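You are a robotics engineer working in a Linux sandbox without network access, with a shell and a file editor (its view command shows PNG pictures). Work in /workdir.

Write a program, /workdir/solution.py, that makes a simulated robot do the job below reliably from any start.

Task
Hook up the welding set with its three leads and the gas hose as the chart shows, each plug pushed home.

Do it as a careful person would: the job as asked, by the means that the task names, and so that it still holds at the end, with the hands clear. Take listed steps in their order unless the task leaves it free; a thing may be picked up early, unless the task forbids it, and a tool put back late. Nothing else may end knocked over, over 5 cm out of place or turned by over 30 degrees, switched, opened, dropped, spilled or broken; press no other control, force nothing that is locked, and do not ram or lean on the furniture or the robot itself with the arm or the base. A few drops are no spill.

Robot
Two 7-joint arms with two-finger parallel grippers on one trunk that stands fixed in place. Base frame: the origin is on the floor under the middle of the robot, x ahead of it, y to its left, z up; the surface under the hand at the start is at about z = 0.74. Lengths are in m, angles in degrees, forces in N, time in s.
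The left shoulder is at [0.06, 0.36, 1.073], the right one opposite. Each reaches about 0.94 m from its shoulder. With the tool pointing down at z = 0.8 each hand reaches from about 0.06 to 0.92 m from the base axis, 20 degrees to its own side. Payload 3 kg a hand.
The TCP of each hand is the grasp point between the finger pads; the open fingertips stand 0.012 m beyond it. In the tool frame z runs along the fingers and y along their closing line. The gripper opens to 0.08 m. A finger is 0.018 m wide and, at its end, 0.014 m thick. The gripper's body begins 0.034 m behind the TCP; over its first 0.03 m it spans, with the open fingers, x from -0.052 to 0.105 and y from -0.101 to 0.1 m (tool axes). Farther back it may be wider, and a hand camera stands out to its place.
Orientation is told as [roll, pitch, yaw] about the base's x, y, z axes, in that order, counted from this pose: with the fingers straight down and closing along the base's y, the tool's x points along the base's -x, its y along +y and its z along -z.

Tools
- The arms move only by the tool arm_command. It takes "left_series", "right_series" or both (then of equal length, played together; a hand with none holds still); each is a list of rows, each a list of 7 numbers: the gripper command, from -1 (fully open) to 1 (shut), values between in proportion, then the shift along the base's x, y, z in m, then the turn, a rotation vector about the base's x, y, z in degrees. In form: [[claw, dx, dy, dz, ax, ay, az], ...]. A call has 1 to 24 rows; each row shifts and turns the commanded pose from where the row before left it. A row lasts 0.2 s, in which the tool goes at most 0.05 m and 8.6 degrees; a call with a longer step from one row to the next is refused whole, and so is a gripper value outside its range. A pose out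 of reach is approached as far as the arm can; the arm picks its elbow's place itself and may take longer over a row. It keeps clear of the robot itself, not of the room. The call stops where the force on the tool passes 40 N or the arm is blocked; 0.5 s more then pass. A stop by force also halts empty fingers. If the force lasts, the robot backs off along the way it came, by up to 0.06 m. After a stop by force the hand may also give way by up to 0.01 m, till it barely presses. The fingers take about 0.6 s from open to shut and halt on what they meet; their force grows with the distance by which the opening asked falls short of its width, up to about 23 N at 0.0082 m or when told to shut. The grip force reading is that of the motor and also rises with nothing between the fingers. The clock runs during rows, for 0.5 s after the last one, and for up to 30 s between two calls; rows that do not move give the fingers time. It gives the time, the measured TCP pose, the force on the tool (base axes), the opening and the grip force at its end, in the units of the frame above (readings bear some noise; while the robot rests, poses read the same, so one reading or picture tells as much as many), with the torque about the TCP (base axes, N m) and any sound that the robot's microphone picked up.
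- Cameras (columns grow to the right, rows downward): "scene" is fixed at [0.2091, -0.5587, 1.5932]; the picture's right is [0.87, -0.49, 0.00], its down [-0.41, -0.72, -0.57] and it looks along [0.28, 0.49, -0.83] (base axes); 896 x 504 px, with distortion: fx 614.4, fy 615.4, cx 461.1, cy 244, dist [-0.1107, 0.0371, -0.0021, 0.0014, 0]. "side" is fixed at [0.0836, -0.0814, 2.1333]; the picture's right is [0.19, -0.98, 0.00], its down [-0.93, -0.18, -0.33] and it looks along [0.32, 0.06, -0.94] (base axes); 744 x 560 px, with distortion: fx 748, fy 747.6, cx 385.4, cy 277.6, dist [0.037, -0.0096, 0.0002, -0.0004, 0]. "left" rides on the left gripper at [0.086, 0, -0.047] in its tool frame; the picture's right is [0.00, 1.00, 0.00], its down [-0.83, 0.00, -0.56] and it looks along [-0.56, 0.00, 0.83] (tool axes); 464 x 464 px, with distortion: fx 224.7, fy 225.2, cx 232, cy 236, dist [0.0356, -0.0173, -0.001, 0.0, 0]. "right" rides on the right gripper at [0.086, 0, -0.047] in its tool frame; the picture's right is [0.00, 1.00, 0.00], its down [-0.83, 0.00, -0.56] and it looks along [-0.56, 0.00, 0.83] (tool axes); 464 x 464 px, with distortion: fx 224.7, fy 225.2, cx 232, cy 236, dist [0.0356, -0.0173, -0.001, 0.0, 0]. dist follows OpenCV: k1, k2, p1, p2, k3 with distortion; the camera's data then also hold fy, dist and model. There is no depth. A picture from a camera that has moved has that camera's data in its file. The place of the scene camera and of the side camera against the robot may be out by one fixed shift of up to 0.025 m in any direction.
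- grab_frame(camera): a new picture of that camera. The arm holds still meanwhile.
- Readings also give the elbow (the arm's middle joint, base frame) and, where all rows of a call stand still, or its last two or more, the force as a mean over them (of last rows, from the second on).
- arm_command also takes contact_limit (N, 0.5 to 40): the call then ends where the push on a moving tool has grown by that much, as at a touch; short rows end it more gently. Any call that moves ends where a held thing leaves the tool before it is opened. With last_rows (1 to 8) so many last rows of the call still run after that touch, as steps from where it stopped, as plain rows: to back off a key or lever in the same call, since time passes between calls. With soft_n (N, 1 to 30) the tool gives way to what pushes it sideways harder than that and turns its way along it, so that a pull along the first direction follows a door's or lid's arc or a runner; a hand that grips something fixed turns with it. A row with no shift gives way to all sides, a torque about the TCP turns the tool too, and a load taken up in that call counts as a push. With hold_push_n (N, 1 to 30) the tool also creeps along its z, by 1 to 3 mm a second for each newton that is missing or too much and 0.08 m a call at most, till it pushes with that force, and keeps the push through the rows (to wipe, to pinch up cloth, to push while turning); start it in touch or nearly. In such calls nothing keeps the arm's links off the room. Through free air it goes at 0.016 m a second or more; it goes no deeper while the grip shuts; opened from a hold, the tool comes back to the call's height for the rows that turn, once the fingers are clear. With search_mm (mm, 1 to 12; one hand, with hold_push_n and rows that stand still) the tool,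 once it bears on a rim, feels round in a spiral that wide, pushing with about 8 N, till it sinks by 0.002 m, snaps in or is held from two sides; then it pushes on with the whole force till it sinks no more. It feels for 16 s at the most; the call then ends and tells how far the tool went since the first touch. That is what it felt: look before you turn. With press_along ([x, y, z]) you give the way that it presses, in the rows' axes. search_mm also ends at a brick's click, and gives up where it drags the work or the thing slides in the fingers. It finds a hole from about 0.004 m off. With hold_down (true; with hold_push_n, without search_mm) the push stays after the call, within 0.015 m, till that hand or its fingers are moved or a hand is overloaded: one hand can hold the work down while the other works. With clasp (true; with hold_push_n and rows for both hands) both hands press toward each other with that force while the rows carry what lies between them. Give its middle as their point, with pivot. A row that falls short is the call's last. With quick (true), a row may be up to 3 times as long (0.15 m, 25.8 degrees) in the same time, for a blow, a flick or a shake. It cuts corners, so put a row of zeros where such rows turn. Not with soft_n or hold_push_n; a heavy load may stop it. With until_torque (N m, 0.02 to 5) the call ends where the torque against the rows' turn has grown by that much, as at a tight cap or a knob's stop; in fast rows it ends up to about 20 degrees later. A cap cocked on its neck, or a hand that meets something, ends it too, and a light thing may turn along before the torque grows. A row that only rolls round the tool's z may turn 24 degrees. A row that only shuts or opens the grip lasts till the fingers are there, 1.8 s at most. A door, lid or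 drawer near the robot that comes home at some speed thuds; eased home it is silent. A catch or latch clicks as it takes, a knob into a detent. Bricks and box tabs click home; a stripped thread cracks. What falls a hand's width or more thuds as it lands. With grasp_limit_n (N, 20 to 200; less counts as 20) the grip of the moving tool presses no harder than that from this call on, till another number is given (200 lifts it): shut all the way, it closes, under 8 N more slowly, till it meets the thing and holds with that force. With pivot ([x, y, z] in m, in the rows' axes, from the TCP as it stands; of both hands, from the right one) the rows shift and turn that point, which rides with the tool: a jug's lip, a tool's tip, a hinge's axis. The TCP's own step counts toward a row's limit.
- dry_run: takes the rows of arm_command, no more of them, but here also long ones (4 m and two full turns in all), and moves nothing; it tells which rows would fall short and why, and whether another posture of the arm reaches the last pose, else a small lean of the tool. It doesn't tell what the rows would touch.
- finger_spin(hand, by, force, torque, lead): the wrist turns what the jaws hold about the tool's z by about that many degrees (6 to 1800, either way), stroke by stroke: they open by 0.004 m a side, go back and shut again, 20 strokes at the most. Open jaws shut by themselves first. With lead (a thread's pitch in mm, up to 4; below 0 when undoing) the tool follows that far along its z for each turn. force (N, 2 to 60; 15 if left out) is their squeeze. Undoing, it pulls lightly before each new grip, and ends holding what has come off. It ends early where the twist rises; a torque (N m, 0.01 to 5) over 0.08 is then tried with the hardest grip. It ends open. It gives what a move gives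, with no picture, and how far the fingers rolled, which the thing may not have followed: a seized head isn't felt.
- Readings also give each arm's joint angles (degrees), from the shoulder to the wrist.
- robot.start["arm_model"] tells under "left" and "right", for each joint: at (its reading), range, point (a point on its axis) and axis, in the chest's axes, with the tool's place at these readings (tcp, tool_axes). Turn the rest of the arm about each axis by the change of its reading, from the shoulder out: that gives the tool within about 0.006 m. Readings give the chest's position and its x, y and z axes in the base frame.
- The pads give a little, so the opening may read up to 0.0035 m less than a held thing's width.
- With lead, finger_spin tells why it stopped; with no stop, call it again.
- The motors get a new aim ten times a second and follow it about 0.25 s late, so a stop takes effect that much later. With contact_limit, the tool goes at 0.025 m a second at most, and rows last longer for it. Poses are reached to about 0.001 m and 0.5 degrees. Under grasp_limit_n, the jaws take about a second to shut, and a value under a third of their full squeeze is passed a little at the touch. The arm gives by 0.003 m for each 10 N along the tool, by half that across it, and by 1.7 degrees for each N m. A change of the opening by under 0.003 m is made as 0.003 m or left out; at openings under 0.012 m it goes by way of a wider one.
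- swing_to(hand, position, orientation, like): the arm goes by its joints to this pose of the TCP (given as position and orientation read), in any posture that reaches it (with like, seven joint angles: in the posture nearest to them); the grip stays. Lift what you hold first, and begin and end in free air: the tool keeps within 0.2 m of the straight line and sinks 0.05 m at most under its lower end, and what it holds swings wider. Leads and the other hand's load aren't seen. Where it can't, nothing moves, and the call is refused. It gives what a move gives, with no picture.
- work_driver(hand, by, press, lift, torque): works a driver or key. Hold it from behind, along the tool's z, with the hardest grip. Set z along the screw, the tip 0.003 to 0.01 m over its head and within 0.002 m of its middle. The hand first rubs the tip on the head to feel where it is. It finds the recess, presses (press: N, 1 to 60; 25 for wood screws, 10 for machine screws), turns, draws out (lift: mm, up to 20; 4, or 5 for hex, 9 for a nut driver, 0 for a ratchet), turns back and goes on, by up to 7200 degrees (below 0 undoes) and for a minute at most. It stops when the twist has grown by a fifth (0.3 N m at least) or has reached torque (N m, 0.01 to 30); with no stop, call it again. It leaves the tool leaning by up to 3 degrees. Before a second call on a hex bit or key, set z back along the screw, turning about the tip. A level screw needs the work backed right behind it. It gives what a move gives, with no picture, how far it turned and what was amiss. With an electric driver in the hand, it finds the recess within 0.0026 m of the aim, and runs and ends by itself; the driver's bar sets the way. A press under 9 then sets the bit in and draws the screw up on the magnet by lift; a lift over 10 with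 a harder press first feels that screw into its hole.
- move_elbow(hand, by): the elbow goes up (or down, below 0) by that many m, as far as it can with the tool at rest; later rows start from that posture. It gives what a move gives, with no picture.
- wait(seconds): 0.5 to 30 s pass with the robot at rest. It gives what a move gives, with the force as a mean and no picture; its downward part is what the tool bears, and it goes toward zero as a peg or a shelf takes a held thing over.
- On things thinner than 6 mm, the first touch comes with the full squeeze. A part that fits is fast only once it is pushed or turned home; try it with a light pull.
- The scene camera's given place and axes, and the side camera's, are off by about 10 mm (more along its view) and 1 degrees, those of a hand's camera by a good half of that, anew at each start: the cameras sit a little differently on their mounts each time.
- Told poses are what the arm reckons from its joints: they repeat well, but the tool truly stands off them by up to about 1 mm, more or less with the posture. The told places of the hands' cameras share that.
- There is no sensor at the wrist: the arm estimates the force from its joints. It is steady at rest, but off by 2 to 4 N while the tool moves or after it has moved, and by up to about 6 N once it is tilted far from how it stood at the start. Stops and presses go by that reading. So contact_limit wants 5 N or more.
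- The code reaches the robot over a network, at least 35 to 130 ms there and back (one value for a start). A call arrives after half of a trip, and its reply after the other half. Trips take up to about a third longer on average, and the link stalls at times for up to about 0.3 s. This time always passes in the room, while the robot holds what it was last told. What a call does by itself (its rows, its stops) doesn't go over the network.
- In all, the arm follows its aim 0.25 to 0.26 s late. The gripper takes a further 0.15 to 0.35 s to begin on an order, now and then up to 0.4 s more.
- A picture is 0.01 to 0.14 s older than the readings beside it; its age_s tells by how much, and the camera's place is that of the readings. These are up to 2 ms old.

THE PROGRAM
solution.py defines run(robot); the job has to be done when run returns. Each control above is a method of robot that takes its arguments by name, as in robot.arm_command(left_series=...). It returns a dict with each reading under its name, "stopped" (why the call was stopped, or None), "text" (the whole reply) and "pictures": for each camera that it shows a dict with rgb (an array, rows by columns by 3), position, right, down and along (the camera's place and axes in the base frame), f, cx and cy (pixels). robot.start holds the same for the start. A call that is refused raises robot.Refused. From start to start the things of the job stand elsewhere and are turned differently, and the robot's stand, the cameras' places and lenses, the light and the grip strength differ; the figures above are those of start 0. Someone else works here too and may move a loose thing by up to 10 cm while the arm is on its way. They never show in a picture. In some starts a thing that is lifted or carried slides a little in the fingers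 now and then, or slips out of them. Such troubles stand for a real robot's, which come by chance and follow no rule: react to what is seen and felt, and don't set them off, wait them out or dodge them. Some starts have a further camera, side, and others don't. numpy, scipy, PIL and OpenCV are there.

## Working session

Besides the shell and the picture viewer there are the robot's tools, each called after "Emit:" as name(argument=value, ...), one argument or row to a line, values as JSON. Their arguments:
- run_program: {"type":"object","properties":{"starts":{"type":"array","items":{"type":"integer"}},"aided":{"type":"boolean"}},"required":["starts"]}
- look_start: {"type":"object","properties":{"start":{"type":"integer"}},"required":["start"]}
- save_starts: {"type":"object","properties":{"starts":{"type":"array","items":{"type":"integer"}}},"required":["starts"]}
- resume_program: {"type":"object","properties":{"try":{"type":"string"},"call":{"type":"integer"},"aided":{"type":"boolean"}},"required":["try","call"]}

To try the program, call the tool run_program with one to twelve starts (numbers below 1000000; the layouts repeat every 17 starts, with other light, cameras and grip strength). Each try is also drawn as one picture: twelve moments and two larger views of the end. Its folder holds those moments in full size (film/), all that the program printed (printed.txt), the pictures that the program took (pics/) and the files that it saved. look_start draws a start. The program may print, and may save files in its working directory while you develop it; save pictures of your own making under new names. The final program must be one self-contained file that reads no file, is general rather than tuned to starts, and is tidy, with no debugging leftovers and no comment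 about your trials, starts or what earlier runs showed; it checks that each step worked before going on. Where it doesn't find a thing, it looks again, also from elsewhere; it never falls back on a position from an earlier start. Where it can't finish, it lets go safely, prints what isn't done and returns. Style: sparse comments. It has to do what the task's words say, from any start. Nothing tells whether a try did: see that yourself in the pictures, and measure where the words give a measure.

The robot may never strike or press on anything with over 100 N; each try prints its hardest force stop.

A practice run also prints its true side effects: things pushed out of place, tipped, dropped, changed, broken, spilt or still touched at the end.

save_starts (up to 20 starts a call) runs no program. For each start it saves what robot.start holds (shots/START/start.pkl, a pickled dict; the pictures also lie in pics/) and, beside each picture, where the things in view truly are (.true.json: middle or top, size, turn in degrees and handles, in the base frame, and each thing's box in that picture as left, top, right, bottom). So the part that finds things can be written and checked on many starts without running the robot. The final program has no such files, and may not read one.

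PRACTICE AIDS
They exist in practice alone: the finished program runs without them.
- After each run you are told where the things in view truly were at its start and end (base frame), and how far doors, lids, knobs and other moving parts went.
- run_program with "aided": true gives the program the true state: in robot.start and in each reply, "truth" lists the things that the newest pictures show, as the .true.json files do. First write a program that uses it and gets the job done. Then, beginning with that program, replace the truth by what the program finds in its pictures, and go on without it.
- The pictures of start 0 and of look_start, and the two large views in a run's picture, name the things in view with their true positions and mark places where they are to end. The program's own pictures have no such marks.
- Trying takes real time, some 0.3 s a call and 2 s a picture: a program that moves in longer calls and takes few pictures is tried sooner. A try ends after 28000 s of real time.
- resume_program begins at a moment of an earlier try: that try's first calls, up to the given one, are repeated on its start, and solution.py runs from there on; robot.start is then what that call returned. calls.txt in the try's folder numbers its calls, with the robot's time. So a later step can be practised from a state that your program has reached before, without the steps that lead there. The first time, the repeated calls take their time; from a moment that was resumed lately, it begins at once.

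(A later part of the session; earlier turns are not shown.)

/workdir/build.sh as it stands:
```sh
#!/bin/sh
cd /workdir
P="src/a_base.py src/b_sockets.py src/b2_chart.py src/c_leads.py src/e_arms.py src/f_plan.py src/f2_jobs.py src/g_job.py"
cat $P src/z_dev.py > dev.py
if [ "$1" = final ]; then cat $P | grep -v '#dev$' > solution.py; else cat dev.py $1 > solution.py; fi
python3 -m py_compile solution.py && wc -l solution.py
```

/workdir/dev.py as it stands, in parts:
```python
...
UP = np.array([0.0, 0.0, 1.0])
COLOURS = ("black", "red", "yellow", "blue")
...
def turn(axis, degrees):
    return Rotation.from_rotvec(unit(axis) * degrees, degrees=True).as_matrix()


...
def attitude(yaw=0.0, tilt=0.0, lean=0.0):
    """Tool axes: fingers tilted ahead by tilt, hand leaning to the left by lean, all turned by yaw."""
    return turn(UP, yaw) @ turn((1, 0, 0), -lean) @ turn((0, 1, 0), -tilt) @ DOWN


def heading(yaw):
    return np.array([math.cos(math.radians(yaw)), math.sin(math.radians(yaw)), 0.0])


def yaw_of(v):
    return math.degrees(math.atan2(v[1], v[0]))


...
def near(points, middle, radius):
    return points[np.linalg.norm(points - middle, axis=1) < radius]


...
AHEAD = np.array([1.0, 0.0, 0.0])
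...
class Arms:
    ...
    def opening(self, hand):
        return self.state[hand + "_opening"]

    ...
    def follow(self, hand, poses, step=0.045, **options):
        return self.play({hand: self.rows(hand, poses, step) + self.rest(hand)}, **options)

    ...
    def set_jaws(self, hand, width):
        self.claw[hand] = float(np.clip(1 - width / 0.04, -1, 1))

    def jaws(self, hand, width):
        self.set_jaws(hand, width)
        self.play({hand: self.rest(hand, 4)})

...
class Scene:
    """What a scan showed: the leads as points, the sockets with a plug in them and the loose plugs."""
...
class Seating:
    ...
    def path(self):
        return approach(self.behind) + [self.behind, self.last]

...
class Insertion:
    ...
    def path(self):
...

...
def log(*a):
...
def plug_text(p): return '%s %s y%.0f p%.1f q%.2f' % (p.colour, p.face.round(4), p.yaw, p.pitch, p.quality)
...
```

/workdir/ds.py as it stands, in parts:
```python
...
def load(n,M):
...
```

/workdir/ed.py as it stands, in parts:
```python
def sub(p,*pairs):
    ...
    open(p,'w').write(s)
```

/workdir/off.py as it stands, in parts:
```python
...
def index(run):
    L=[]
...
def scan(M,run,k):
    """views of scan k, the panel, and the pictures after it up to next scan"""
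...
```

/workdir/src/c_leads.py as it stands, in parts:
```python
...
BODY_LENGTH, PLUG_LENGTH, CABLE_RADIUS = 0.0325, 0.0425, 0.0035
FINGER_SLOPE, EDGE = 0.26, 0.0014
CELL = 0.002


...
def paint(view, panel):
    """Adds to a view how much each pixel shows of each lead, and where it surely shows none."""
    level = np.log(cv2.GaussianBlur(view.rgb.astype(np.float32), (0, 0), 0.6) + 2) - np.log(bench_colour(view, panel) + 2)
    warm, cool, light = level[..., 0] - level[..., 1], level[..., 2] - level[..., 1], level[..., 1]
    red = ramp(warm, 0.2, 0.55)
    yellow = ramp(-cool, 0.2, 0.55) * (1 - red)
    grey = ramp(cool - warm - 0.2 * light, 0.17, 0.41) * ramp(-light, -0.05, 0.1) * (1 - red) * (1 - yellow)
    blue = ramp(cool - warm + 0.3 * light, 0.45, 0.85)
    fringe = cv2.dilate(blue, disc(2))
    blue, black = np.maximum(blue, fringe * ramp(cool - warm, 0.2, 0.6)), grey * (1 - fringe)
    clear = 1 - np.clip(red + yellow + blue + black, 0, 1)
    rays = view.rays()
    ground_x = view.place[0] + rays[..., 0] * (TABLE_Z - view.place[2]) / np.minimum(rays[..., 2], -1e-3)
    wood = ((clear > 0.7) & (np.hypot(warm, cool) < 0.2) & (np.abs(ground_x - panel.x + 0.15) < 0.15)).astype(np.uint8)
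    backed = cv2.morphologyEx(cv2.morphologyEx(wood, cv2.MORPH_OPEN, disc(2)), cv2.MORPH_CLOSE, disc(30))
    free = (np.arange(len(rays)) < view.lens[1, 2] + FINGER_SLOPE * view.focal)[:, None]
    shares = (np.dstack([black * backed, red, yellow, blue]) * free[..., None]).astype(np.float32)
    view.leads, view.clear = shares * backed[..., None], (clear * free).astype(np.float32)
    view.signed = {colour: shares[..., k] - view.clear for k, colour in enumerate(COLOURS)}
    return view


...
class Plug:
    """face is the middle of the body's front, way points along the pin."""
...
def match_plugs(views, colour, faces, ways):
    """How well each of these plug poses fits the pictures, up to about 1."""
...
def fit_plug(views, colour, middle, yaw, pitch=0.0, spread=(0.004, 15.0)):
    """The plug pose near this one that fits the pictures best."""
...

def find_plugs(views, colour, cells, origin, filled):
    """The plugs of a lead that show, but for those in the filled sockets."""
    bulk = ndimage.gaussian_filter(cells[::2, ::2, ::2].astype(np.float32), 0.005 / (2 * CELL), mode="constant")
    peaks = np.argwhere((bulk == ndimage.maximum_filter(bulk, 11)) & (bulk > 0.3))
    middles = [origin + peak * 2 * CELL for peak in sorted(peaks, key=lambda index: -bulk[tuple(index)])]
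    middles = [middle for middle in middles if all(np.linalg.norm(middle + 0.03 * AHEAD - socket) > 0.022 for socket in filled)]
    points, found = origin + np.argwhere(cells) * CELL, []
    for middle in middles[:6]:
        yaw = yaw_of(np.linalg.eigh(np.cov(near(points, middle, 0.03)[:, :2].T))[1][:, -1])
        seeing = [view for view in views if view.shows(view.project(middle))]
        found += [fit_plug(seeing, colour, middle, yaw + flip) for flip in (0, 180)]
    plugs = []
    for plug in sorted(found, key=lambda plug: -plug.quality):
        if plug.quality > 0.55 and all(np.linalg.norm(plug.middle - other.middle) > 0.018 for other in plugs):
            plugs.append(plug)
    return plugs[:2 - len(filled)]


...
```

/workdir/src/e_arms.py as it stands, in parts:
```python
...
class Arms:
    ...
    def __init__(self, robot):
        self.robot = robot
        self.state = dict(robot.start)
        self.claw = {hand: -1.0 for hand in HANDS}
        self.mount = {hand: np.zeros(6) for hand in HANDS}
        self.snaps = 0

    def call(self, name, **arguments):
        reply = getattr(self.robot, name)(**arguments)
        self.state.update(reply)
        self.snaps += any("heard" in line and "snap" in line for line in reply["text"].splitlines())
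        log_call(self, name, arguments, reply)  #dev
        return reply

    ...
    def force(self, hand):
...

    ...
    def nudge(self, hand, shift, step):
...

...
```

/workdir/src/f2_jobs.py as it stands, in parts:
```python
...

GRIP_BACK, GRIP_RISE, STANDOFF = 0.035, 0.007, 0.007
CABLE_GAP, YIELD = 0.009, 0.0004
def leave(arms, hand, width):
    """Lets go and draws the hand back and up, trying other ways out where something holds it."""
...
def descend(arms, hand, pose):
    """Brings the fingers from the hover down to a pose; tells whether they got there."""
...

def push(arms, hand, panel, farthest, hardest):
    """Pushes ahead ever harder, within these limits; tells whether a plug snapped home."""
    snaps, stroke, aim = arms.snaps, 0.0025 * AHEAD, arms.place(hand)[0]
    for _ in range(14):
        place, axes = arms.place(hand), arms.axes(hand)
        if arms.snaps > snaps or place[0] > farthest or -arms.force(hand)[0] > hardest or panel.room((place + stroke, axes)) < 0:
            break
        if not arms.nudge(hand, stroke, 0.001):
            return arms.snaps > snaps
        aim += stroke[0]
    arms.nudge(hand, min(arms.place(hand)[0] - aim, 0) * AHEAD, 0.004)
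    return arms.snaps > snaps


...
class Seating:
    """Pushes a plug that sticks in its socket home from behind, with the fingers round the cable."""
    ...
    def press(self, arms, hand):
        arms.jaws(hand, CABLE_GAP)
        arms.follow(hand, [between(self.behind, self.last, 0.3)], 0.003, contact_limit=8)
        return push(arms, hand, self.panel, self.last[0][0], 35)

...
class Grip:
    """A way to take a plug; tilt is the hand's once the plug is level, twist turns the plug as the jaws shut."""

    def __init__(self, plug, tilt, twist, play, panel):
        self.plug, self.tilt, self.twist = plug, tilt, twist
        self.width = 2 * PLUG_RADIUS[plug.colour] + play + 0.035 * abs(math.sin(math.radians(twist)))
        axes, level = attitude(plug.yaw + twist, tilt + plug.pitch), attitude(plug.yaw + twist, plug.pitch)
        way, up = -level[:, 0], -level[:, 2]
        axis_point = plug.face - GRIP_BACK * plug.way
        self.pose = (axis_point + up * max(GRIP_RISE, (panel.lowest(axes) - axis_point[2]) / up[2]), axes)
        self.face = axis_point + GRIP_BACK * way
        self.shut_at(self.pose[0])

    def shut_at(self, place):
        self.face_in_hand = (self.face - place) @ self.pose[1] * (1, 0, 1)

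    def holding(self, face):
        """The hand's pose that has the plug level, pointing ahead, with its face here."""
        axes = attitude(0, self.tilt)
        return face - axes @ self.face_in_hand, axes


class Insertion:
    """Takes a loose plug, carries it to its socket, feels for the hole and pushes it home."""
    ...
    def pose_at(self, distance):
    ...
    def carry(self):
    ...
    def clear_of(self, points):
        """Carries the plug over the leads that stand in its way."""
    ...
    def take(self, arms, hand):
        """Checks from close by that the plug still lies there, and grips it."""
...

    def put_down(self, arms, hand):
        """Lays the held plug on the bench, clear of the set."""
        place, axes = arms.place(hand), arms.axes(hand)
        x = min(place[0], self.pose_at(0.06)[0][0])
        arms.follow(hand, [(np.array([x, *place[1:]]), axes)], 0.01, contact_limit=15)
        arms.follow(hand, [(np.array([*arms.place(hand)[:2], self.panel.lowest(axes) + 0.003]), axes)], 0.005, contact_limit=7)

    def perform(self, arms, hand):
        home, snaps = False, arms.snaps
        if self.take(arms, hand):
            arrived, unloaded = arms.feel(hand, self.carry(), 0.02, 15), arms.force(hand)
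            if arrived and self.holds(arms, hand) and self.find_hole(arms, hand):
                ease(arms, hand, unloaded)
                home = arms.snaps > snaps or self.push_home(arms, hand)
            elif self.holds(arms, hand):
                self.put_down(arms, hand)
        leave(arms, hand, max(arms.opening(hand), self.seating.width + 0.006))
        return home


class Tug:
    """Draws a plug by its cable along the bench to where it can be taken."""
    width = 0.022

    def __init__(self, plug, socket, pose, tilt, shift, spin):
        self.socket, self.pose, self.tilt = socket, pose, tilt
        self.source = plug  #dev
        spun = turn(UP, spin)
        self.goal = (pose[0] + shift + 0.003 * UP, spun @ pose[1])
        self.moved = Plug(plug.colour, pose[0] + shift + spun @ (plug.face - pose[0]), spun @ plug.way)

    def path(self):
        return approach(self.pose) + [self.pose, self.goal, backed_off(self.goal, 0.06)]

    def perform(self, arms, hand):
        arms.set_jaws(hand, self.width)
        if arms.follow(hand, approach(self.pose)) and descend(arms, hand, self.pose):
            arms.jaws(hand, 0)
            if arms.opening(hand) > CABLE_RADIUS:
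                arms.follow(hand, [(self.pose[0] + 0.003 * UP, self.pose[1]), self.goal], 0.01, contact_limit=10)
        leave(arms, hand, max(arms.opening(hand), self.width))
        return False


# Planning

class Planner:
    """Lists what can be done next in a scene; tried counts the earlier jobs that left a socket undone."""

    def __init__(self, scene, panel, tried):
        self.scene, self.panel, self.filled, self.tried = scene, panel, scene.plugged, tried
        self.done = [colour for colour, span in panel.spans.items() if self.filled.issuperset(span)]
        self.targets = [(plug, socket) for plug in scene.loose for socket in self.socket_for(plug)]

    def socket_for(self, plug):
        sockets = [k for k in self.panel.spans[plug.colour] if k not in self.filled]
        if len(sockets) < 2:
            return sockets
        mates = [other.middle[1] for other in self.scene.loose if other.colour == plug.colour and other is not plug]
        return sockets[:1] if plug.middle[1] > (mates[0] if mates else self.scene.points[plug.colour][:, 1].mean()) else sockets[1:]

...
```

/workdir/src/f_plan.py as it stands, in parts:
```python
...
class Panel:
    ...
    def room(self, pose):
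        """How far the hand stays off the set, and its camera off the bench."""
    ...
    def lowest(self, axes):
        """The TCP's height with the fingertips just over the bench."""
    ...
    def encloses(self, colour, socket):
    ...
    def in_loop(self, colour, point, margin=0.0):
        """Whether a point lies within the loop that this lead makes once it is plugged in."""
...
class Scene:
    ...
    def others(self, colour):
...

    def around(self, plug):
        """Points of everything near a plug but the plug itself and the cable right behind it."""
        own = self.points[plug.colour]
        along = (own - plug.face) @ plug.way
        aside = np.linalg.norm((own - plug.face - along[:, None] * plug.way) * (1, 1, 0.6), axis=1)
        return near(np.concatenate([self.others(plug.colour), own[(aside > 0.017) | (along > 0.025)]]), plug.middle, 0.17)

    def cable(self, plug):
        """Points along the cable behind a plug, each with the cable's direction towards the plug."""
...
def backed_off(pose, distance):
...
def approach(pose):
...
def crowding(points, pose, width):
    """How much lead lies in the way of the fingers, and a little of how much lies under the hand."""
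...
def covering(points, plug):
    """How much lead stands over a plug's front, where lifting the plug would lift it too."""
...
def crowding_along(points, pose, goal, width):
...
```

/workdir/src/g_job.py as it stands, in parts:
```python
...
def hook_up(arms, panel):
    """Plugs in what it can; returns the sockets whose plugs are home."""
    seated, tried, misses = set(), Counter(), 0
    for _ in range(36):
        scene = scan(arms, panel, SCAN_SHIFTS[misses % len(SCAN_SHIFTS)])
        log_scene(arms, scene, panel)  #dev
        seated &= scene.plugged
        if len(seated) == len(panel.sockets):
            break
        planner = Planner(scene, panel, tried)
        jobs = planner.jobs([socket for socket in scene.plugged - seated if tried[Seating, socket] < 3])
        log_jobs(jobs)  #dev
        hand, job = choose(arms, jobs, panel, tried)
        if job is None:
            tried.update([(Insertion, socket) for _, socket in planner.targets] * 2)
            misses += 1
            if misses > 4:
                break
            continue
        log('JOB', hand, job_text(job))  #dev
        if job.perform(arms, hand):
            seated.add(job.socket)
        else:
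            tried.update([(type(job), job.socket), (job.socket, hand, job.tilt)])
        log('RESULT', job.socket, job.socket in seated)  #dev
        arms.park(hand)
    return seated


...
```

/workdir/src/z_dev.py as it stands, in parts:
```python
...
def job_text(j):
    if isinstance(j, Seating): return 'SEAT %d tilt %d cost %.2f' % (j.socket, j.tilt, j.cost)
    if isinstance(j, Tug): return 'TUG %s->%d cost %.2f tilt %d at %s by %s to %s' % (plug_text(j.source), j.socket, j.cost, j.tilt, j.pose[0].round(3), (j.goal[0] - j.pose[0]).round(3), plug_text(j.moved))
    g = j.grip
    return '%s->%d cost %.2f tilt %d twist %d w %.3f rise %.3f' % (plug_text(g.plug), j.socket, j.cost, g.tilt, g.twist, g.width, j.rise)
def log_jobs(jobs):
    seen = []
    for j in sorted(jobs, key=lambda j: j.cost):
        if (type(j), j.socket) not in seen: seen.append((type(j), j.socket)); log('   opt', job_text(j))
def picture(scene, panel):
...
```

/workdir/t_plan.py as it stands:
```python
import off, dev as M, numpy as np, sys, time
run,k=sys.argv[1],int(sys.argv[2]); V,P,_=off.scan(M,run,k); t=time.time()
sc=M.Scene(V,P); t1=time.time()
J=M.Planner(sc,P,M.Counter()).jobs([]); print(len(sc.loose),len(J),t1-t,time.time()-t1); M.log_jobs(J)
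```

View /workdir/v/a.png

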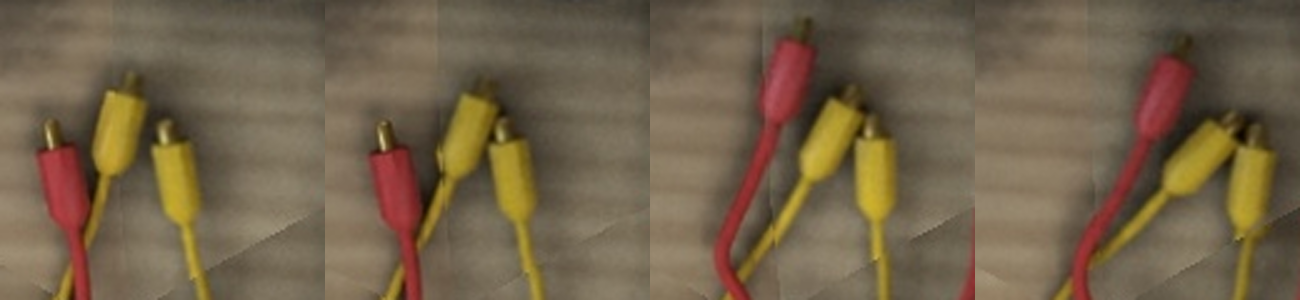

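```bash
cd /workdir && cp -r src old/src_v2 && cat > /tmp/e.py <<'E'
import sys; sys.path.insert(0,'/workdir')
from ed import sub
sub('c_leads.py', '''def find_plugs(views, colour, cells, origin, filled):''', '''def spread_out(plugs, count):
    """The best of these plugs that do not overlap."""
    chosen = []
    for plug in sorted(plugs, key=lambda plug: -plug.quality):
        if len(chosen) < count and all(np.linalg.norm(plug.middle - other.middle) > 0.018 for other in chosen):
            chosen.append(plug)
    return chosen


def split_lump(views, colour, spots):
    """Plugs that lie too close together to stand out singly, tried at these spots in all directions."""
    random = np.random.default_rng(0)
    middles = random.choice(spots, 4000) + random.uniform(-CELL, CELL, (4000, 3))
    ways = np.array([heading(yaw) for yaw in random.uniform(-180, 180, 4000)])
    faces = middles + ways * BODY_LENGTH / 2
    guesses = [Plug(colour, *guess) for guess in zip(faces, ways, match_plugs(views, colour, faces, ways))]
    return [fit_plug(views, colour, guess.middle, guess.yaw + flip, spread=(0.002, 8.0))
            for guess in spread_out(guesses, 3) for flip in (0, 180)]


def find_plugs(views, colour, cells, origin, filled):''',
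'''        found += [fit_plug(seeing, colour, middle, yaw + flip) for flip in (0, 180)]
    plugs = []
    for plug in sorted(found, key=lambda plug: -plug.quality):
        if plug.quality > 0.55 and all(np.linalg.norm(plug.middle - other.middle) > 0.018 for other in plugs):
            plugs.append(plug)
    return plugs[:2 - len(filled)]
''','''        fits = [fit_plug(seeing, colour, middle, yaw + flip) for flip in (0, 180)]
        lump = near(solid, middle, 0.04)
        if len(lump) > 20 and max(fit.quality for fit in fits) < 0.72:
            fits += split_lump(seeing, colour, lump)
        found += [fit for fit in fits if fit.quality > 0.55 and loose(fit.middle)]
    return spread_out(found, 2 - len(filled))
''',
'''    middles = [middle for middle in middles if all(np.linalg.norm(middle + 0.03 * AHEAD - socket) > 0.022 for socket in filled)]
    points, found = origin + np.argwhere(cells) * CELL, []
    for middle in middles[:6]:
''','''    points, solid, found = origin + np.argwhere(cells) * CELL, origin + np.argwhere(bulk > 0.5) * 2 * CELL, []
    for middle in list(filter(loose, middles))[:6]:
''',
'''    """The plugs of a lead that show, but for those in the filled sockets."""
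''','''    """The plugs of a lead that show, but for those in the filled sockets."""
    def loose(middle):
        return all(np.linalg.norm(middle + 0.025 * AHEAD - socket) > 0.022 for socket in filled)

''')
E
python3 /tmp/e.py; ./build.sh; cat > /tmp/t1.py <<'E'
import sys,time; sys.path.insert(0,'/workdir')
import off, dev as M, numpy as np, cv2
for k in (0,13,14,17,20):
    V,P,_=off.scan(M,'021_start4',k); t=time.time()
    sc=M.Scene(V,P); print(k,round(time.time()-t,1),sc.plugged,[M.plug_text(p) for p in sc.loose if p.colour in ('yellow','black')])
E
python3 /tmp/t1.py; cat ed.py
```

```text
1105 solution.py
0 3.1 set() ['black [0.5098 0.2643 0.7503] y-22 p0.0 q0.94', 'black [0.472  0.1682 0.7503] y-20 p0.0 q0.91', 'yellow [0.5229 0.0165 0.7498] y-15 p0.0 q0.90', 'yellow [ 0.4961 -0.0844  0.7498] y-15 p0.0 q0.89']
13 2.0 {0, 1, 5, 6, 7} ['yellow [ 0.4983 -0.0812  0.7498] y8 p0.0 q0.74', 'yellow [ 0.5235 -0.059   0.7498] y-12 p0.0 q0.61']
14 1.9 {0, 1, 5, 6, 7} ['yellow [ 0.4991 -0.0878  0.7498] y6 p0.0 q0.70', 'yellow [ 0.5211 -0.0731  0.7498] y-25 p0.0 q0.60']
17 2.3 {0, 1, 5, 6, 7} ['yellow [ 0.5001 -0.11    0.7498] y-2 p0.0 q0.65']
20 2.2 {0, 1, 5, 6, 7} ['yellow [ 0.4945 -0.1393  0.7498] y-13 p0.0 q0.69', 'yellow [ 0.5055 -0.1169  0.7498] y-37 p0.0 q0.55']
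def sub(p,*pairs):
    p='/workdir/src/'+p; s=open(p).read()
    for a,b in zip(pairs[::2],pairs[1::2]):
        assert s.count(a)==1,(p,a,s.count(a)); s=s.replace(a,b)
    open(p,'w').write(s)
```

```bash
cd /workdir && cat > /tmp/e.py <<'E'
import sys; sys.path.insert(0,'/workdir')
from ed import sub
sub('c_leads.py','''    wood = ((clear > 0.7) & (np.hypot(warm, cool) < 0.2) & (np.abs(ground_x - panel.x + 0.15) < 0.15)).astype(np.uint8)
''','''    on_bench = np.abs(ground_x - panel.x + BENCH_DEPTH / 2) < BENCH_DEPTH / 2
    wood = ((clear > 0.7) & (np.hypot(warm, cool) < 0.2) & on_bench).astype(np.uint8)
''','''black * backed, red''','''black * backed * (ground_x > panel.x - BENCH_DEPTH), red''',
'''CELL = 0.002
''','''CELL, BENCH_DEPTH = 0.002, 0.29
''')
s=open('/workdir/src/f2_jobs.py').read()
a=s.index('class Tug:')
new='''class Tug:
    """Draws a plug by its cable along the bench, to where it can be taken or out of another's way."""
    width = 0.022

    def __init__(self, socket, pose, tilt, shift, spin):
        self.socket, self.pose, self.tilt, self.spun = socket, pose, tilt, turn(UP, spin)
        self.shift, self.goal = shift, (pose[0] + shift + 0.003 * UP, self.spun @ pose[1])

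    def moves(self, points):
        return self.pose[0] + self.shift + (points - self.pose[0]) @ self.spun.T

    def leaves(self, plug):
        return Plug(plug.colour, self.moves(plug.face), self.spun @ plug.way)

    def path(self):
        return approach(self.pose) + [self.pose, self.goal, backed_off(self.goal, 0.06)]

    def perform(self, arms, hand):
        arms.set_jaws(hand, self.width)
        if arms.follow(hand, approach(self.pose)) and descend(arms, hand, self.pose):
            arms.jaws(hand, 0)
            if arms.opening(hand) > CABLE_RADIUS:
                arms.follow(hand, [(self.pose[0] + 0.003 * UP, self.pose[1]), self.goal], 0.01, contact_limit=10)
        leave(arms, hand, max(arms.opening(hand), self.width))
        return False


# Planning

def capped(cost):
    return 3.0 * math.tanh(cost / 3.0)


class Planner:
    """Lists what can be done next in a scene; tried counts the earlier jobs that left a socket undone."""

    def __init__(self, scene, panel, tried):
        self.scene, self.panel, self.filled, self.tried = scene, panel, scene.plugged, tried
        self.done = [colour for colour, span in panel.spans.items() if self.filled.issuperset(span)]
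        self.targets = {plug: self.socket_for(plug) for plug in scene.loose}

    def socket_for(self, plug):
        sockets = [k for k in self.panel.spans[plug.colour] if k not in self.filled]
        mates = [other.middle[1] for other in self.scene.loose if other.colour == plug.colour and other is not plug]
        return sockets[0] if plug.middle[1] > (mates[0] if mates else self.scene.points[plug.colour][:, 1].mean()) else sockets[-1]

    def waits(self, socket):
        """A lead must be in before those that it encloses, or it would get hooked under them."""
        return any(self.panel.encloses(colour, socket) for colour in COLOURS if colour not in self.done)

    def fenced(self, plug, socket):
        """Whether a plug lies inside a plugged lead's loop while its socket is outside."""
        return any(self.panel.in_loop(colour, plug.middle) and not self.panel.encloses(colour, socket) for colour in self.done)

    def order_cost(self, plug, socket):
        """A begun lead is finished first, and a lead goes after those whose plugs it would cover."""
        panel, (left, right) = self.panel, self.panel.spans[plug.colour]
        if left in self.filled or right in self.filled:
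            return -0.6
        covered = sum(panel.in_loop(plug.colour, other.face - GRIP_BACKS[0] * other.way, 0.035) for other, its_socket in self.targets.items()
                      if other.colour != plug.colour and not panel.encloses(plug.colour, its_socket))
        outward = (panel.sockets[socket, 1] - plug.face[1]) * (1 if socket == left else -1)
        return 0.5 * covered - 2.0 * np.clip(outward, -0.15, 0.15) - 0.1 * (right - left)

    def insertions(self, plug, socket):
        panel, points, jobs = self.panel, self.scene.around(plug), []
        for tilt, twist in itertools.product((28, 23, 18, 12), (0, -10, 10, -20, 20)):
            options = []
            for back, play in itertools.product(GRIP_BACKS, (0.02, 0.008)):
                job = Insertion(Grip(plug, back, tilt, twist, play, panel), socket, panel)
                if panel.room(job.grip.pose) > 0.002 and panel.room(job.pose_at(0)) > 0.001:
                    job.cost = (capped(covering(points, plug) + crowding(points, job.grip.pose, job.grip.width))
                                + 2.0 * self.fenced(plug, socket) + 0.4 * self.tried[Insertion, socket]
                                + 0.015 * (28 - tilt) + 30 * (back - GRIP_BACKS[0]) + 0.002 * twist ** 2 + 15 * (0.02 - play))
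                    options.append(job)
            jobs += sorted(options, key=lambda job: job.cost)[:1]
        for job in jobs:
            job.clear_of(self.scene.others(plug.colour))
        return jobs

    def place_cost(self, plug, socket, points):
        """How badly a plug would lie among these points for being taken and plugged in."""
        grip, points = Grip(plug, GRIP_BACKS[0], 25, 0, 0.03, self.panel), near(points, plug.middle, 0.13)
        off = plug.face - self.panel.sockets[socket] + 0.06 * AHEAD
        return (capped(0.7 * (crowding(points, grip.pose, grip.width) + covering(points, plug))) + 2.0 * self.fenced(plug, socket)
                + 3.0 * (self.panel.room(grip.pose) < 0.01) + 4.0 * np.linalg.norm(off[:2]) + (plug.yaw / 70) ** 2)

    def stays(self, plug, moved):
        """Whether a plug would stay put: its lead springs back when drawn wide from its other socket."""
        anchors = [self.panel.sockets[k, 1] for k in self.panel.spans[plug.colour] if k in self.filled]
        return all(abs(moved.middle[1] - y) < max(abs(plug.middle[1] - y), 0.13) for y in anchors)

    def tugs(self, plug, wanted):
        """Tugs on a plug's cable that make the wanted plug, be it this one or a neighbour, easier to take."""
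        panel, socket, jobs = self.panel, self.targets[wanted], []
        end, rest = self.scene.split(plug)
        raised = rest[rest[:, 2] > panel.bench + 0.02]
        about = rest if plug is wanted else self.scene.around(wanted, plug)
        before = self.place_cost(wanted, socket, about if plug is wanted else np.concatenate([about, end]))
        shifts = [length * heading(way) for length in (0.03, 0.055, 0.085) for way in range(0, 360, 30)]
        spins = {0.0, round(float(np.clip(-plug.yaw, -30, 30)), -1)}
        for (lever, (spot, way)), tilt in itertools.product(list(enumerate(self.scene.cable(plug)))[1::2], (0, 20)):
            axes = attitude((yaw_of(way) + 90) % 180 - 90, tilt)
            place = spot - 0.006 * axes[:, 2]
            pose = (np.array([*place[:2], max(place[2], panel.lowest(axes))]), axes)
            cost = crowding(rest, pose, Tug.width) + 0.04 * lever
            if cost > 1.5 or panel.room(pose) < 0.003 or spot[0] < panel.x - BENCH_DEPTH:
                continue
            options = []
            for shift, spin in itertools.product(shifts, spins):
                job = Tug(socket, pose, tilt, shift, spin)
                moved = job.leaves(plug)
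                job.source, job.moved = plug, moved  #dev
                if panel.room(job.goal) < 0.003 or moved.face[0] < panel.x - 0.22 or not self.stays(plug, moved):
                    continue
                after = own = self.place_cost(moved, self.targets[plug], rest)
                if plug is not wanted:
                    after = self.place_cost(wanted, socket, np.concatenate([about, job.moves(end)]))
                if after < before - 0.3:
                    swept = sum(len(near(rest, plug.middle + share * (moved.middle - plug.middle), 0.015)) for share in (0.4, 0.7))
                    job.cost = (0.9 + cost + after + 0.4 * own * (plug is not wanted) + capped(swept / 300)
                                + crowding_along(raised, pose, job.goal, 0.012) + 0.7 * self.tried[Tug, socket])
                    options.append(job)
            jobs += sorted(options, key=lambda job: job.cost)[:2]
        return jobs

    def seatings(self, socket):
        jobs = [Seating(socket, tilt, self.panel) for tilt in (28, 23, 18)]
        for job in jobs:
            job.cost = -1.0 + 0.03 * (28 - job.tilt) + self.tried[Seating, socket]
        return jobs

    def jobs(self, unseated):
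        jobs = [job for socket in unseated for job in self.seatings(socket)]
        for plug, socket in self.targets.items():
            if self.waits(socket):
                continue
            options = self.insertions(plug, socket)
            if min((job.cost for job in options), default=math.inf) > 1.2:
                for other in self.targets:
                    if other is plug or np.linalg.norm(other.middle - plug.middle) < 0.12:
                        options += self.tugs(other, plug)
            for job in options:
                job.cost += self.order_cost(plug, socket)
            jobs += options
        return jobs
'''
open('/workdir/src/f2_jobs.py','w').write(s[:a]+new)
sub('f2_jobs.py','GRIP_BACK, GRIP_RISE, STANDOFF = 0.035, 0.007, 0.007','GRIP_BACKS, GRIP_RISE, STANDOFF = (0.028, 0.033, 0.037), 0.007, 0.007',
'''    """A way to take a plug; tilt is the hand's once the plug is level, twist turns the plug as the jaws shut."""

    def __init__(self, plug, tilt, twist, play, panel):
''','''    """A way to take a plug, so far back from its face; tilt is the hand's once the plug is level, twist turns the plug."""

    def __init__(self, plug, back, tilt, twist, play, panel):
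        self.back = back  #dev
''','plug.face - GRIP_BACK * plug.way','plug.face - back * plug.way','axis_point + GRIP_BACK * way','axis_point + back * way',
'''    def put_down(self, arms, hand):
        """Lays the held plug on the bench, clear of the set."""
        place, axes = arms.place(hand), arms.axes(hand)
        x = min(place[0], self.pose_at(0.06)[0][0])
        arms.follow(hand, [(np.array([x, *place[1:]]), axes)], 0.01, contact_limit=15)
        arms.follow(hand, [(np.array([*arms.place(hand)[:2], self.panel.lowest(axes) + 0.003]), axes)], 0.005, contact_limit=7)
''','''    def put_back(self, arms, hand):
        """Lays the held plug back about where it lay."""
        lifted, raised = self.carry()[:2]
        place, axes = arms.place(hand), arms.axes(hand)
        clear = (np.array([min(place[0], self.carry()[2][0][0]), *place[1:]]), axes)
        arms.follow(hand, [clear, (np.array([*clear[0][:2], raised[0][2]]), axes), raised], 0.02, contact_limit=15)
        arms.follow(hand, [(np.array([*arms.place(hand)[:2], lifted[0][2] - 0.012]), arms.axes(hand))], 0.005, contact_limit=7)
''','self.put_down(','self.put_back(')
sub('f_plan.py','''    def around(self, plug):
        """Points of everything near a plug but the plug itself and the cable right behind it."""
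        own = self.points[plug.colour]
        along = (own - plug.face) @ plug.way
        aside = np.linalg.norm((own - plug.face - along[:, None] * plug.way) * (1, 1, 0.6), axis=1)
        return near(np.concatenate([self.others(plug.colour), own[(aside > 0.017) | (along > 0.025)]]), plug.middle, 0.17)
''','''    def on_end(self, plug):
        """Which of its lead's points belong to a plug or to the cable behind it."""
        own = self.points[plug.colour]
        along = (own - plug.face) @ plug.way
        aside = np.linalg.norm((own - plug.face - along[:, None] * plug.way) * (1, 1, 0.6), axis=1)
        inside = (aside < 0.017) & (along < 0.025) & (along > -0.1)
        for spot, _ in self.cable(plug):
            inside |= np.linalg.norm(own - spot, axis=1) < 0.012
        return inside

    def split(self, plug):
        """The points of a plug's end of its lead, and those of everything else near it."""
        own, inside = self.points[plug.colour], self.on_end(plug)
        return own[inside], near(np.concatenate([self.others(plug.colour), own[~inside]]), plug.middle, 0.28)

    def around(self, *plugs):
        """Points of everything near the first plug but these plugs' ends of their leads."""
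        keep = {colour: np.ones(len(points), bool) for colour, points in self.points.items()}
        for plug in plugs:
            keep[plug.colour] &= ~self.on_end(plug)
        return near(np.concatenate([self.points[colour][keep[colour]] for colour in COLOURS]), plugs[0].middle, 0.28)
''')
sub('f_plan.py','''    def split(self, plug):
        """The points of a plug's end of its lead, and those of everything else near it."""
        own, inside = self.points[plug.colour], self.on_end(plug)
        return own[inside], near(np.concatenate([self.others(plug.colour), own[~inside]]), plug.middle, 0.28)

''','')
sub('f2_jobs.py','end, rest = self.scene.split(plug)','end, rest = self.scene.points[plug.colour][self.scene.on_end(plug)], self.scene.around(plug)',
'''        about = rest if plug is wanted else self.scene.around(wanted, plug)
        before = self.place_cost(wanted, socket, about if plug is wanted else np.concatenate([about, end]))
''','''        about, before = self.scene.around(wanted, plug), self.place_cost(wanted, socket, self.scene.around(wanted))
''')
sub('g_job.py','for _, socket in planner.targets]','for socket in planner.targets.values()]')
sub('z_dev.py',"cost %.2f tilt %d twist %d w %.3f rise %.3f' % (plug_text(g.plug), j.socket, j.cost, g.tilt,","cost %.2f tilt %d b%.0f twist %d w %.3f rise %.3f' % (plug_text(g.plug), j.socket, j.cost, g.tilt, g.back * 1000,",
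"if (type(j), j.socket) not in seen: seen.append((type(j), j.socket));","key = (type(j), j.socket, id(getattr(j, 'source', None)))\n        if key not in seen: seen.append(key);")
E
python3 /tmp/e.py; ./build.sh; for k in 0 1 5 6 7 14 17; do python3 t_plan.py 021_start4 $k | grep -v -E "opt (blue|black|TUG blue)" | sed 's/  */ /g; s/ 0.7[0-9]*\]/]/g; s/ p0.0 q0.00//'; done
```

```text
1146 solution.py
8 113 3.3202288150787354 3.1202263832092285
 opt red [0.5564 0.0831] y3 p0.0 q0.94->5 cost -0.60 tilt 28 b28 twist 0 w 0.040 rise 0.003
 opt red [0.5531 0.1868] y2 p0.0 q0.95->2 cost 0.01 tilt 28 b28 twist 0 w 0.040 rise 0.003
 opt TUG black [0.472 0.1682] y-20 p0.0 q0.91->1 cost 2.09 tilt 0 at [0.36 0.213] by [-0.028 -0.048 0.003] to black [0.4445 0.1205] y-20
 opt TUG red [0.5531 0.1868] y2 p0.0 q0.95->1 cost 3.03 tilt 20 at [0.489 0.186] by [0. 0.055 0.003] to red [0.5531 0.2418] y2
7 77 3.1515841484069824 0.3843100070953369
 opt red [0.4906 0.0727] y53 p-7.0 q0.94->2 cost 0.45 tilt 28 b28 twist 0 w 0.028 rise 0.003
5 50 1.8716869354248047 0.2948431968688965
 opt red [0.4366 0.0475] y53 p-9.9 q0.91->2 cost -0.11 tilt 28 b37 twist 0 w 0.040 rise 0.003
5 94 2.488956928253174 3.334772825241089
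 opt TUG red [0.5127 0.0076] y22 p-6.5 q0.92->2 cost 1.80 tilt 0 at [ 0.4 -0.029] by [-0.085 0. 0.003] to red [ 0.4334 -0.0332] y2 p-6.5 q0.00
 opt TUG yellow [ 0.5171 -0.0455] y-26 p0.0 q0.70->2 cost 1.93 tilt 20 at [0.352 0.017] by [-0.074 0.042 0.003] to yellow [0.4529 0.088] y4
 opt red [0.5127 0.0076] y22 p-6.5 q0.92->2 cost 2.40 tilt 28 b28 twist 0 w 0.040 rise 0.003
5 86 1.8994131088256836 3.171416759490967
 opt TUG yellow [ 0.5224 -0.0527] y-17 p0.0 q0.72->2 cost 1.25 tilt 20 at [ 0.367 -0.008] by [0. 0.03 0.003] to yellow [0.5285 0.033] y3
 opt TUG red [ 0.4902 -0.0111] y19 p0.0 q0.88->2 cost 1.87 tilt 0 at [ 0.375 -0.042] by [-0.085 0. 0.003] to red [ 0.4089 -0.0522] y-1
 opt red [ 0.4902 -0.0111] y19 p0.0 q0.88->2 cost 2.37 tilt 28 b28 twist 0 w 0.040 rise 0.003
3 51 1.8612258434295654 3.1619670391082764
 opt TUG yellow [ 0.5211 -0.0731] y-25 p0.0 q0.60->2 cost 1.30 tilt 0 at [ 0.353 -0.02] by [0.015 0.026 0.003] to yellow [0.5441 0.0137] y-5
 opt red [ 0.4936 -0.0267] y13 p0.0 q0.91->2 cost 2.36 tilt 28 b28 twist 0 w 0.040 rise 0.003
 opt TUG red [ 0.4936 -0.0267] y13 p0.0 q0.91->2 cost 2.40 tilt 0 at [ 0.377 -0.046] by [-0.026 0.015 0.003] to red [ 0.4691 -0.0322] y3
2 27 2.298212766647339 1.078890085220337
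 opt TUG red [ 0.549 -0.0683] y-15 p0.0 q0.93->2 cost 1.32 tilt 0 at [ 0.403 -0.048] by [ 0.015 -0.026 0.003] to red [ 0.562 -0.0431] y5
 opt red [ 0.549 -0.0683] y-15 p0.0 q0.93->2 cost 2.40 tilt 28 b28 twist 0 w 0.040 rise 0.003
```

```bash
cd /workdir && cat > /tmp/e.py <<'E'
import sys; sys.path.insert(0,'/workdir')
from ed import sub
sub('f2_jobs.py','''def capped(cost):
    return 3.0 * math.tanh(cost / 3.0)
''','''def capped(cost):
    return cost if cost < 1 else 1 + 0.8 * math.log(cost)
''','''                    swept = sum(len(near(rest, plug.middle + share * (moved.middle - plug.middle), 0.015)) for share in (0.4, 0.7))
                    job.cost = (0.9 + cost + after + 0.4 * own * (plug is not wanted) + capped(swept / 300)
                                + crowding_along(raised, pose, job.goal, 0.012) + 0.7 * self.tried[Tug, socket])
''','''                    way_gone = moved.middle - plug.middle
                    swept = sum(len(near(rest, plug.middle + share * way_gone, 0.015)) for share in (0.4, 0.7))
                    job.cost = (0.9 + cost + after + 0.4 * own * (plug is not wanted) + 0.7 * self.tried[Tug, socket]
                                + capped(swept / 300) + 1.2 * lever * abs(np.cross(way_gone, way)[2])
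                                + crowding_along(raised, pose, job.goal, 0.012))
''','cost = crowding(rest, pose, Tug.width) + 0.04 * lever','cost = crowding(rest, pose, Tug.width) + 0.02 * lever')
sub('g_job.py','''        if job.perform(arms, hand):
            seated.add(job.socket)
''','''        if job.perform(arms, hand):
            seated.add(job.socket)
''')
E
python3 /tmp/e.py; ./build.sh; for k in 6 7 14 17; do python3 t_plan.py 021_start4 $k | grep -v -E "opt (blue|black|TUG blue)" | sed 's/  */ /g; s/ 0.7[0-9]*\]/]/g; s/ p0.0 q0.00//'; done; for k in 1 5; do python3 t_plan.py 021_start8 $k | grep -v -E "opt (blue|black|TUG blue)" | sed 's/  */ /g; s/ 0.7[0-9]*\]/]/g; s/ p0.0 q0.00//'; done
```

```text
1148 solution.py
5 96 2.611919641494751 3.6967828273773193
 opt TUG red [0.5127 0.0076] y22 p-6.5 q0.92->2 cost 1.71 tilt 0 at [ 0.4 -0.029] by [-0.085 0. 0.003] to red [ 0.4334 -0.0332] y2 p-6.5 q0.00
 opt TUG yellow [ 0.5171 -0.0455] y-26 p0.0 q0.70->2 cost 1.88 tilt 0 at [0.411 0.01] by [-0.074 -0.043 0.003] to yellow [ 0.4571 -0.0275] y4
 opt red [0.5127 0.0076] y22 p-6.5 q0.92->2 cost 2.11 tilt 28 b28 twist 0 w 0.028 rise 0.003
5 92 1.9302170276641846 3.348649263381958
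 opt TUG yellow [ 0.5224 -0.0527] y-17 p0.0 q0.72->2 cost 1.73 tilt 0 at [ 0.369 -0.008] by [0.028 0.048 0.003] to yellow [ 0.5499 -0.0051] y-17
 opt TUG red [ 0.4902 -0.0111] y19 p0.0 q0.88->2 cost 1.77 tilt 0 at [ 0.375 -0.042] by [-0.085 0. 0.003] to red [ 0.4089 -0.0522] y-1
 opt red [ 0.4902 -0.0111] y19 p0.0 q0.88->2 cost 2.02 tilt 28 b37 twist 0 w 0.040 rise 0.003
3 51 1.716515064239502 2.9718868732452393
 opt red [ 0.4936 -0.0267] y13 p0.0 q0.91->2 cost 1.99 tilt 28 b28 twist 0 w 0.028 rise 0.003
 opt TUG yellow [ 0.5211 -0.0731] y-25 p0.0 q0.60->2 cost 2.16 tilt 0 at [ 0.353 -0.02] by [-0.085 0. 0.003] to yellow [ 0.4361 -0.0731] y-25
 opt TUG red [ 0.4936 -0.0267] y13 p0.0 q0.91->2 cost 2.28 tilt 0 at [ 0.377 -0.046] by [-0.026 0.015 0.003] to red [ 0.4691 -0.0322] y3
2 29 2.1069257259368896 1.191838026046753
 opt TUG red [ 0.549 -0.0683] y-15 p0.0 q0.93->2 cost 1.26 tilt 0 at [ 0.403 -0.048] by [ 0.015 -0.026 0.003] to red [ 0.562 -0.0431] y5
 opt red [ 0.549 -0.0683] y-15 p0.0 q0.93->2 cost 2.66 tilt 28 b28 twist 0 w 0.028 rise 0.003
8 75 2.90484356880188 0.39211583137512207
 opt red [0.5905 0.0684] y27 p7.5 q0.91->2 cost 0.06 tilt 18 b37 twist 0 w 0.040 rise 0.003
 opt red [ 0.6193 -0.1102] y-1 p7.2 q0.92->5 cost 0.28 tilt 18 b37 twist 0 w 0.028 rise 0.003
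4 59 1.8517088890075684 4.2498085498809814
 opt red [0.5909 0.0681] y28 p7.6 q0.93->2 cost 0.08 tilt 18 b37 twist 0 w 0.040 rise 0.003
 opt red [ 0.6196 -0.11] y-2 p5.3 q0.83->5 cost 3.55 tilt 23 b33 twist 0 w 0.040 rise 0.003
 opt TUG red [ 0.6196 -0.11] y-2 p5.3 q0.83->5 cost 3.91 tilt 20 at [ 0.536 -0.108] by [0.03 0. 0.003] to red [ 0.6496 -0.11] y-2 p5.3 q0.00
 opt TUG yellow [ 0.6038 -0.1294] y17 p0.0 q0.80->5 cost 5.80 tilt 0 at [ 0.544 -0.148] by [-0.055 0. 0.003] to yellow [ 0.5516 -0.1508] y-3
```

```bash
cd /workdir && python3 - <<'E'
import re,glob,pickle,numpy as np
for run in sorted(glob.glob('runs/02[01]_start*')):
    S=pickle.load(open(run+'/scan00.pkl','rb'))['sockets']
    txt=open(run+'/log.txt').read()
    for job in txt.split('\nJOB ')[1:]:
        job=job.split('RESULT')[0]; head=job.split('\n')[0]
        if 'SEAT' in head: k=int(head.split()[2]); body=job
        elif 'from behind' in job: k=int(re.search(r'->(\d)',head).group(1)); body=job.split('from behind')[1]
        else: continue
        L=[]
        for l in body.split('\n'):
            m=re.match(r'\s+t[\d.]+ \w \[\s*([-\d.]+)\s+([-\d.]+)\s+([-\d.]+)\s*\] \[.*?\] F \[([-\d.]+),.*o ([\d.]+)',l)
            if m and float(m.group(5))<0.013 and float(m.group(4))<-6: L.append('%.1f:%.0f%s'%((float(m.group(1))-S[k,0])*1000,-float(m.group(4)),'*' if 'snap' in l else ''))
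        print(run[5:],k,head.split()[1][:4],' '.join(L[-6:]))
E
```

```text
020_start1 7 blue 
020_start1 7 SEAT -59.9:10 -58.1:12 -58.0:17 -55.0:15*
020_start1 3 yell 
020_start1 3 SEAT -60.0:9 -59.5:12 -58.7:17 -54.9:14*
020_start1 4 yell 
020_start1 4 SEAT -58.7:11 -57.9:16 -54.6:15*
020_start1 1 SEAT -56.0:10 -55.2:14 -54.7:19 -54.4:25 -54.1:33 -54.0:38
020_start1 2 SEAT -55.3:11 -55.0:18 -52.8:6
020_start1 2 SEAT -54.5:10 -54.5:15 -54.4:20 -54.3:28 -54.3:33
020_start1 3 SEAT -54.9:7 -54.7:12 -54.8:18 -54.7:26 -54.7:31 -54.5:36
020_start1 1 SEAT -53.8:11 -53.7:18 -53.6:23 -53.5:30
020_start1 3 SEAT -54.8:8 -54.6:13 -54.5:19 -54.4:24 -54.2:31 -53.5:36
020_start1 1 SEAT -54.2:8 -53.8:15 -53.0:21 -52.9:27 -52.8:33 -52.7:39
020_start1 2 SEAT -54.1:17 -54.2:23 -54.1:29 -51.6:30 -51.5:35 -53.5:8
020_start1 3 SEAT -54.3:6 -54.1:12 -54.0:18 -53.9:24 -53.8:29 -53.7:36
020_start1 0 SEAT -54.6:10 -54.5:15 -54.2:21 -53.7:28 -53.6:34
020_start1 0 SEAT -53.9:8 -53.6:14 -53.4:20 -53.3:25 -52.1:30 -52.0:36
020_start1 0 SEAT -53.3:6 -52.9:12 -52.2:15 -52.1:23 -51.9:29 -51.8:35
020_start10 5 red 
020_start10 5 SEAT -60.5:13 -60.2:18 -59.5:22 -59.3:26 -55.7:24*
020_start10 6 blue 
020_start10 1 SEAT -54.6:17 -54.2:21 -53.7:27 -53.9:32 -50.8:30 -50.8:36
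020_start10 0 SEAT -53.8:8 -53.5:14 -53.4:20 -53.3:26 -53.1:35
020_start10 6 SEAT -59.8:8 -59.6:12 -59.1:17 -55.9:17*
020_start10 1 SEAT -53.7:10 -53.2:15 -53.1:21 -50.5:24 -50.5:30 -50.5:35
020_start10 0 SEAT -53.0:6 -52.7:13 -52.6:18 -51.9:22 -51.8:30 -51.7:36
020_start10 1 SEAT -54.6:8 -54.4:14 -54.3:18 -54.3:22 -54.3:29 -54.3:34
020_start10 0 SEAT -54.0:18 -54.1:25 -54.0:31 -50.5:28 -50.5:33 -52.7:9
020_start11 1 blac 
020_start11 1 SEAT -58.2:9 -58.1:12 -58.0:19 -57.8:24 -54.2:21*
020_start11 2 red 
020_start11 2 SEAT -59.8:7 -59.0:11 -58.6:16 -58.4:22 -56.2:21 -54.3:22*
020_start11 3 yell 
020_start11 3 SEAT -60.0:6 -59.6:12 -58.8:15 -55.3:14*
020_start2 7 blue 
020_start2 7 SEAT -58.7:11 -58.4:17 -58.0:23 -54.2:18*
020_start2 5 red 
020_start2 5 SEAT -60.0:8 -59.9:11 -59.3:15 -55.7:14*
020_start2 3 yell 
020_start2 3 SEAT -57.4:6 -57.1:12 -55.1:13*
021_start3 3 yell -57.4:10 -57.1:13 -53.6:11*
021_start4 0 blac -59.4:9 -59.2:14 -58.7:21 -55.9:19*
021_start4 6 blue -56.7:7 -55.9:10 -55.8:16 -53.6:15 -52.2:17*
021_start5 1 blac -59.7:14 -59.7:19 -59.1:23 -55.3:19*
021_start5 5 red -60.3:8 -60.0:14
021_start5 5 SEAT -62.6:10 -60.5:10 -60.2:14 -59.9:20 -59.4:26 -55.6:22*
021_start5 3 yell -57.5:8 -57.2:11 -56.8:18 -55.5:18 -53.1:20*
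021_start8 1 blac -57.5:11 -57.3:17 -56.3:20*
021_start8 0 blac -59.5:11 -59.3:17 -58.8:23 -56.1:22*
```

```bash
cd /workdir && cat > /tmp/e.py <<'E'
import sys; sys.path.insert(0,'/workdir')
from ed import sub
sub('e_arms.py','''        self.snaps = 0
''','''        self.heard = Counter()
''','''        self.snaps += any("heard" in line and "snap" in line for line in reply["text"].splitlines())
''','''        sounds = [line for line in reply["text"].splitlines() if "heard" in line]
        self.heard.update(sound for sound in ("snap", "pop") for line in sounds if sound in line)
''')
s=open('/workdir/src/f2_jobs.py').read().replace('arms.snaps','arms.heard["snap"]'); open('/workdir/src/f2_jobs.py','w').write(s)
sub('f2_jobs.py','''def push(arms, hand, panel, farthest, hardest):
    """Pushes ahead ever harder, within these limits; tells whether a plug snapped home."""
    snaps, stroke, aim = arms.heard["snap"], 0.0025 * AHEAD, arms.place(hand)[0]
    for _ in range(14):
        place, axes = arms.place(hand), arms.axes(hand)
        if arms.heard["snap"] > snaps or place[0] > farthest or -arms.force(hand)[0] > hardest or panel.room((place + stroke, axes)) < 0:
            break
        if not arms.nudge(hand, stroke, 0.001):
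            return arms.heard["snap"] > snaps
        aim += stroke[0]
    arms.nudge(hand, min(arms.place(hand)[0] - aim, 0) * AHEAD, 0.004)
    return arms.heard["snap"] > snaps
''','''def push(arms, hand, panel, farthest, hardest, home=math.inf):
    """Pushes ahead ever harder, within these limits; tells whether the plug snapped in or stands firm beyond home."""
    snaps, stroke, aim, firm = arms.heard["snap"], 0.0025 * AHEAD, arms.place(hand)[0], False
    for _ in range(14):
        place, axes = arms.place(hand), arms.axes(hand)
        if -arms.force(hand)[0] > hardest:
            firm = place[0] > home
            break
        if arms.heard["snap"] > snaps or place[0] > farthest or panel.room((place + stroke, axes)) < -0.001:
            break
        aim += stroke[0]
        if not arms.nudge(hand, stroke, 0.001):
            return arms.heard["snap"] > snaps
    arms.nudge(hand, min(arms.place(hand)[0] - aim, 0) * AHEAD, 0.004)
    return firm or arms.heard["snap"] > snaps
''','self.last[0][0], 35)','self.last[0][0], 32, self.behind[0][0] + 0.0125)')
sub('g_job.py','''        if job.perform(arms, hand):
            seated.add(job.socket)
        else:
            tried.update([(type(job), job.socket), (job.socket, hand, job.tilt)])
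''','''        pops, home = arms.heard["pop"], job.perform(arms, hand)
        if arms.heard["pop"] > pops:
            seated.clear()
        if home:
            seated.add(job.socket)
        else:
            tried.update([(type(job), job.socket), (job.socket, hand, job.tilt)])
''','for _ in range(36):','for _ in range(44):')
E
python3 /tmp/e.py; ./build.sh
```

```text
1155 solution.py
```

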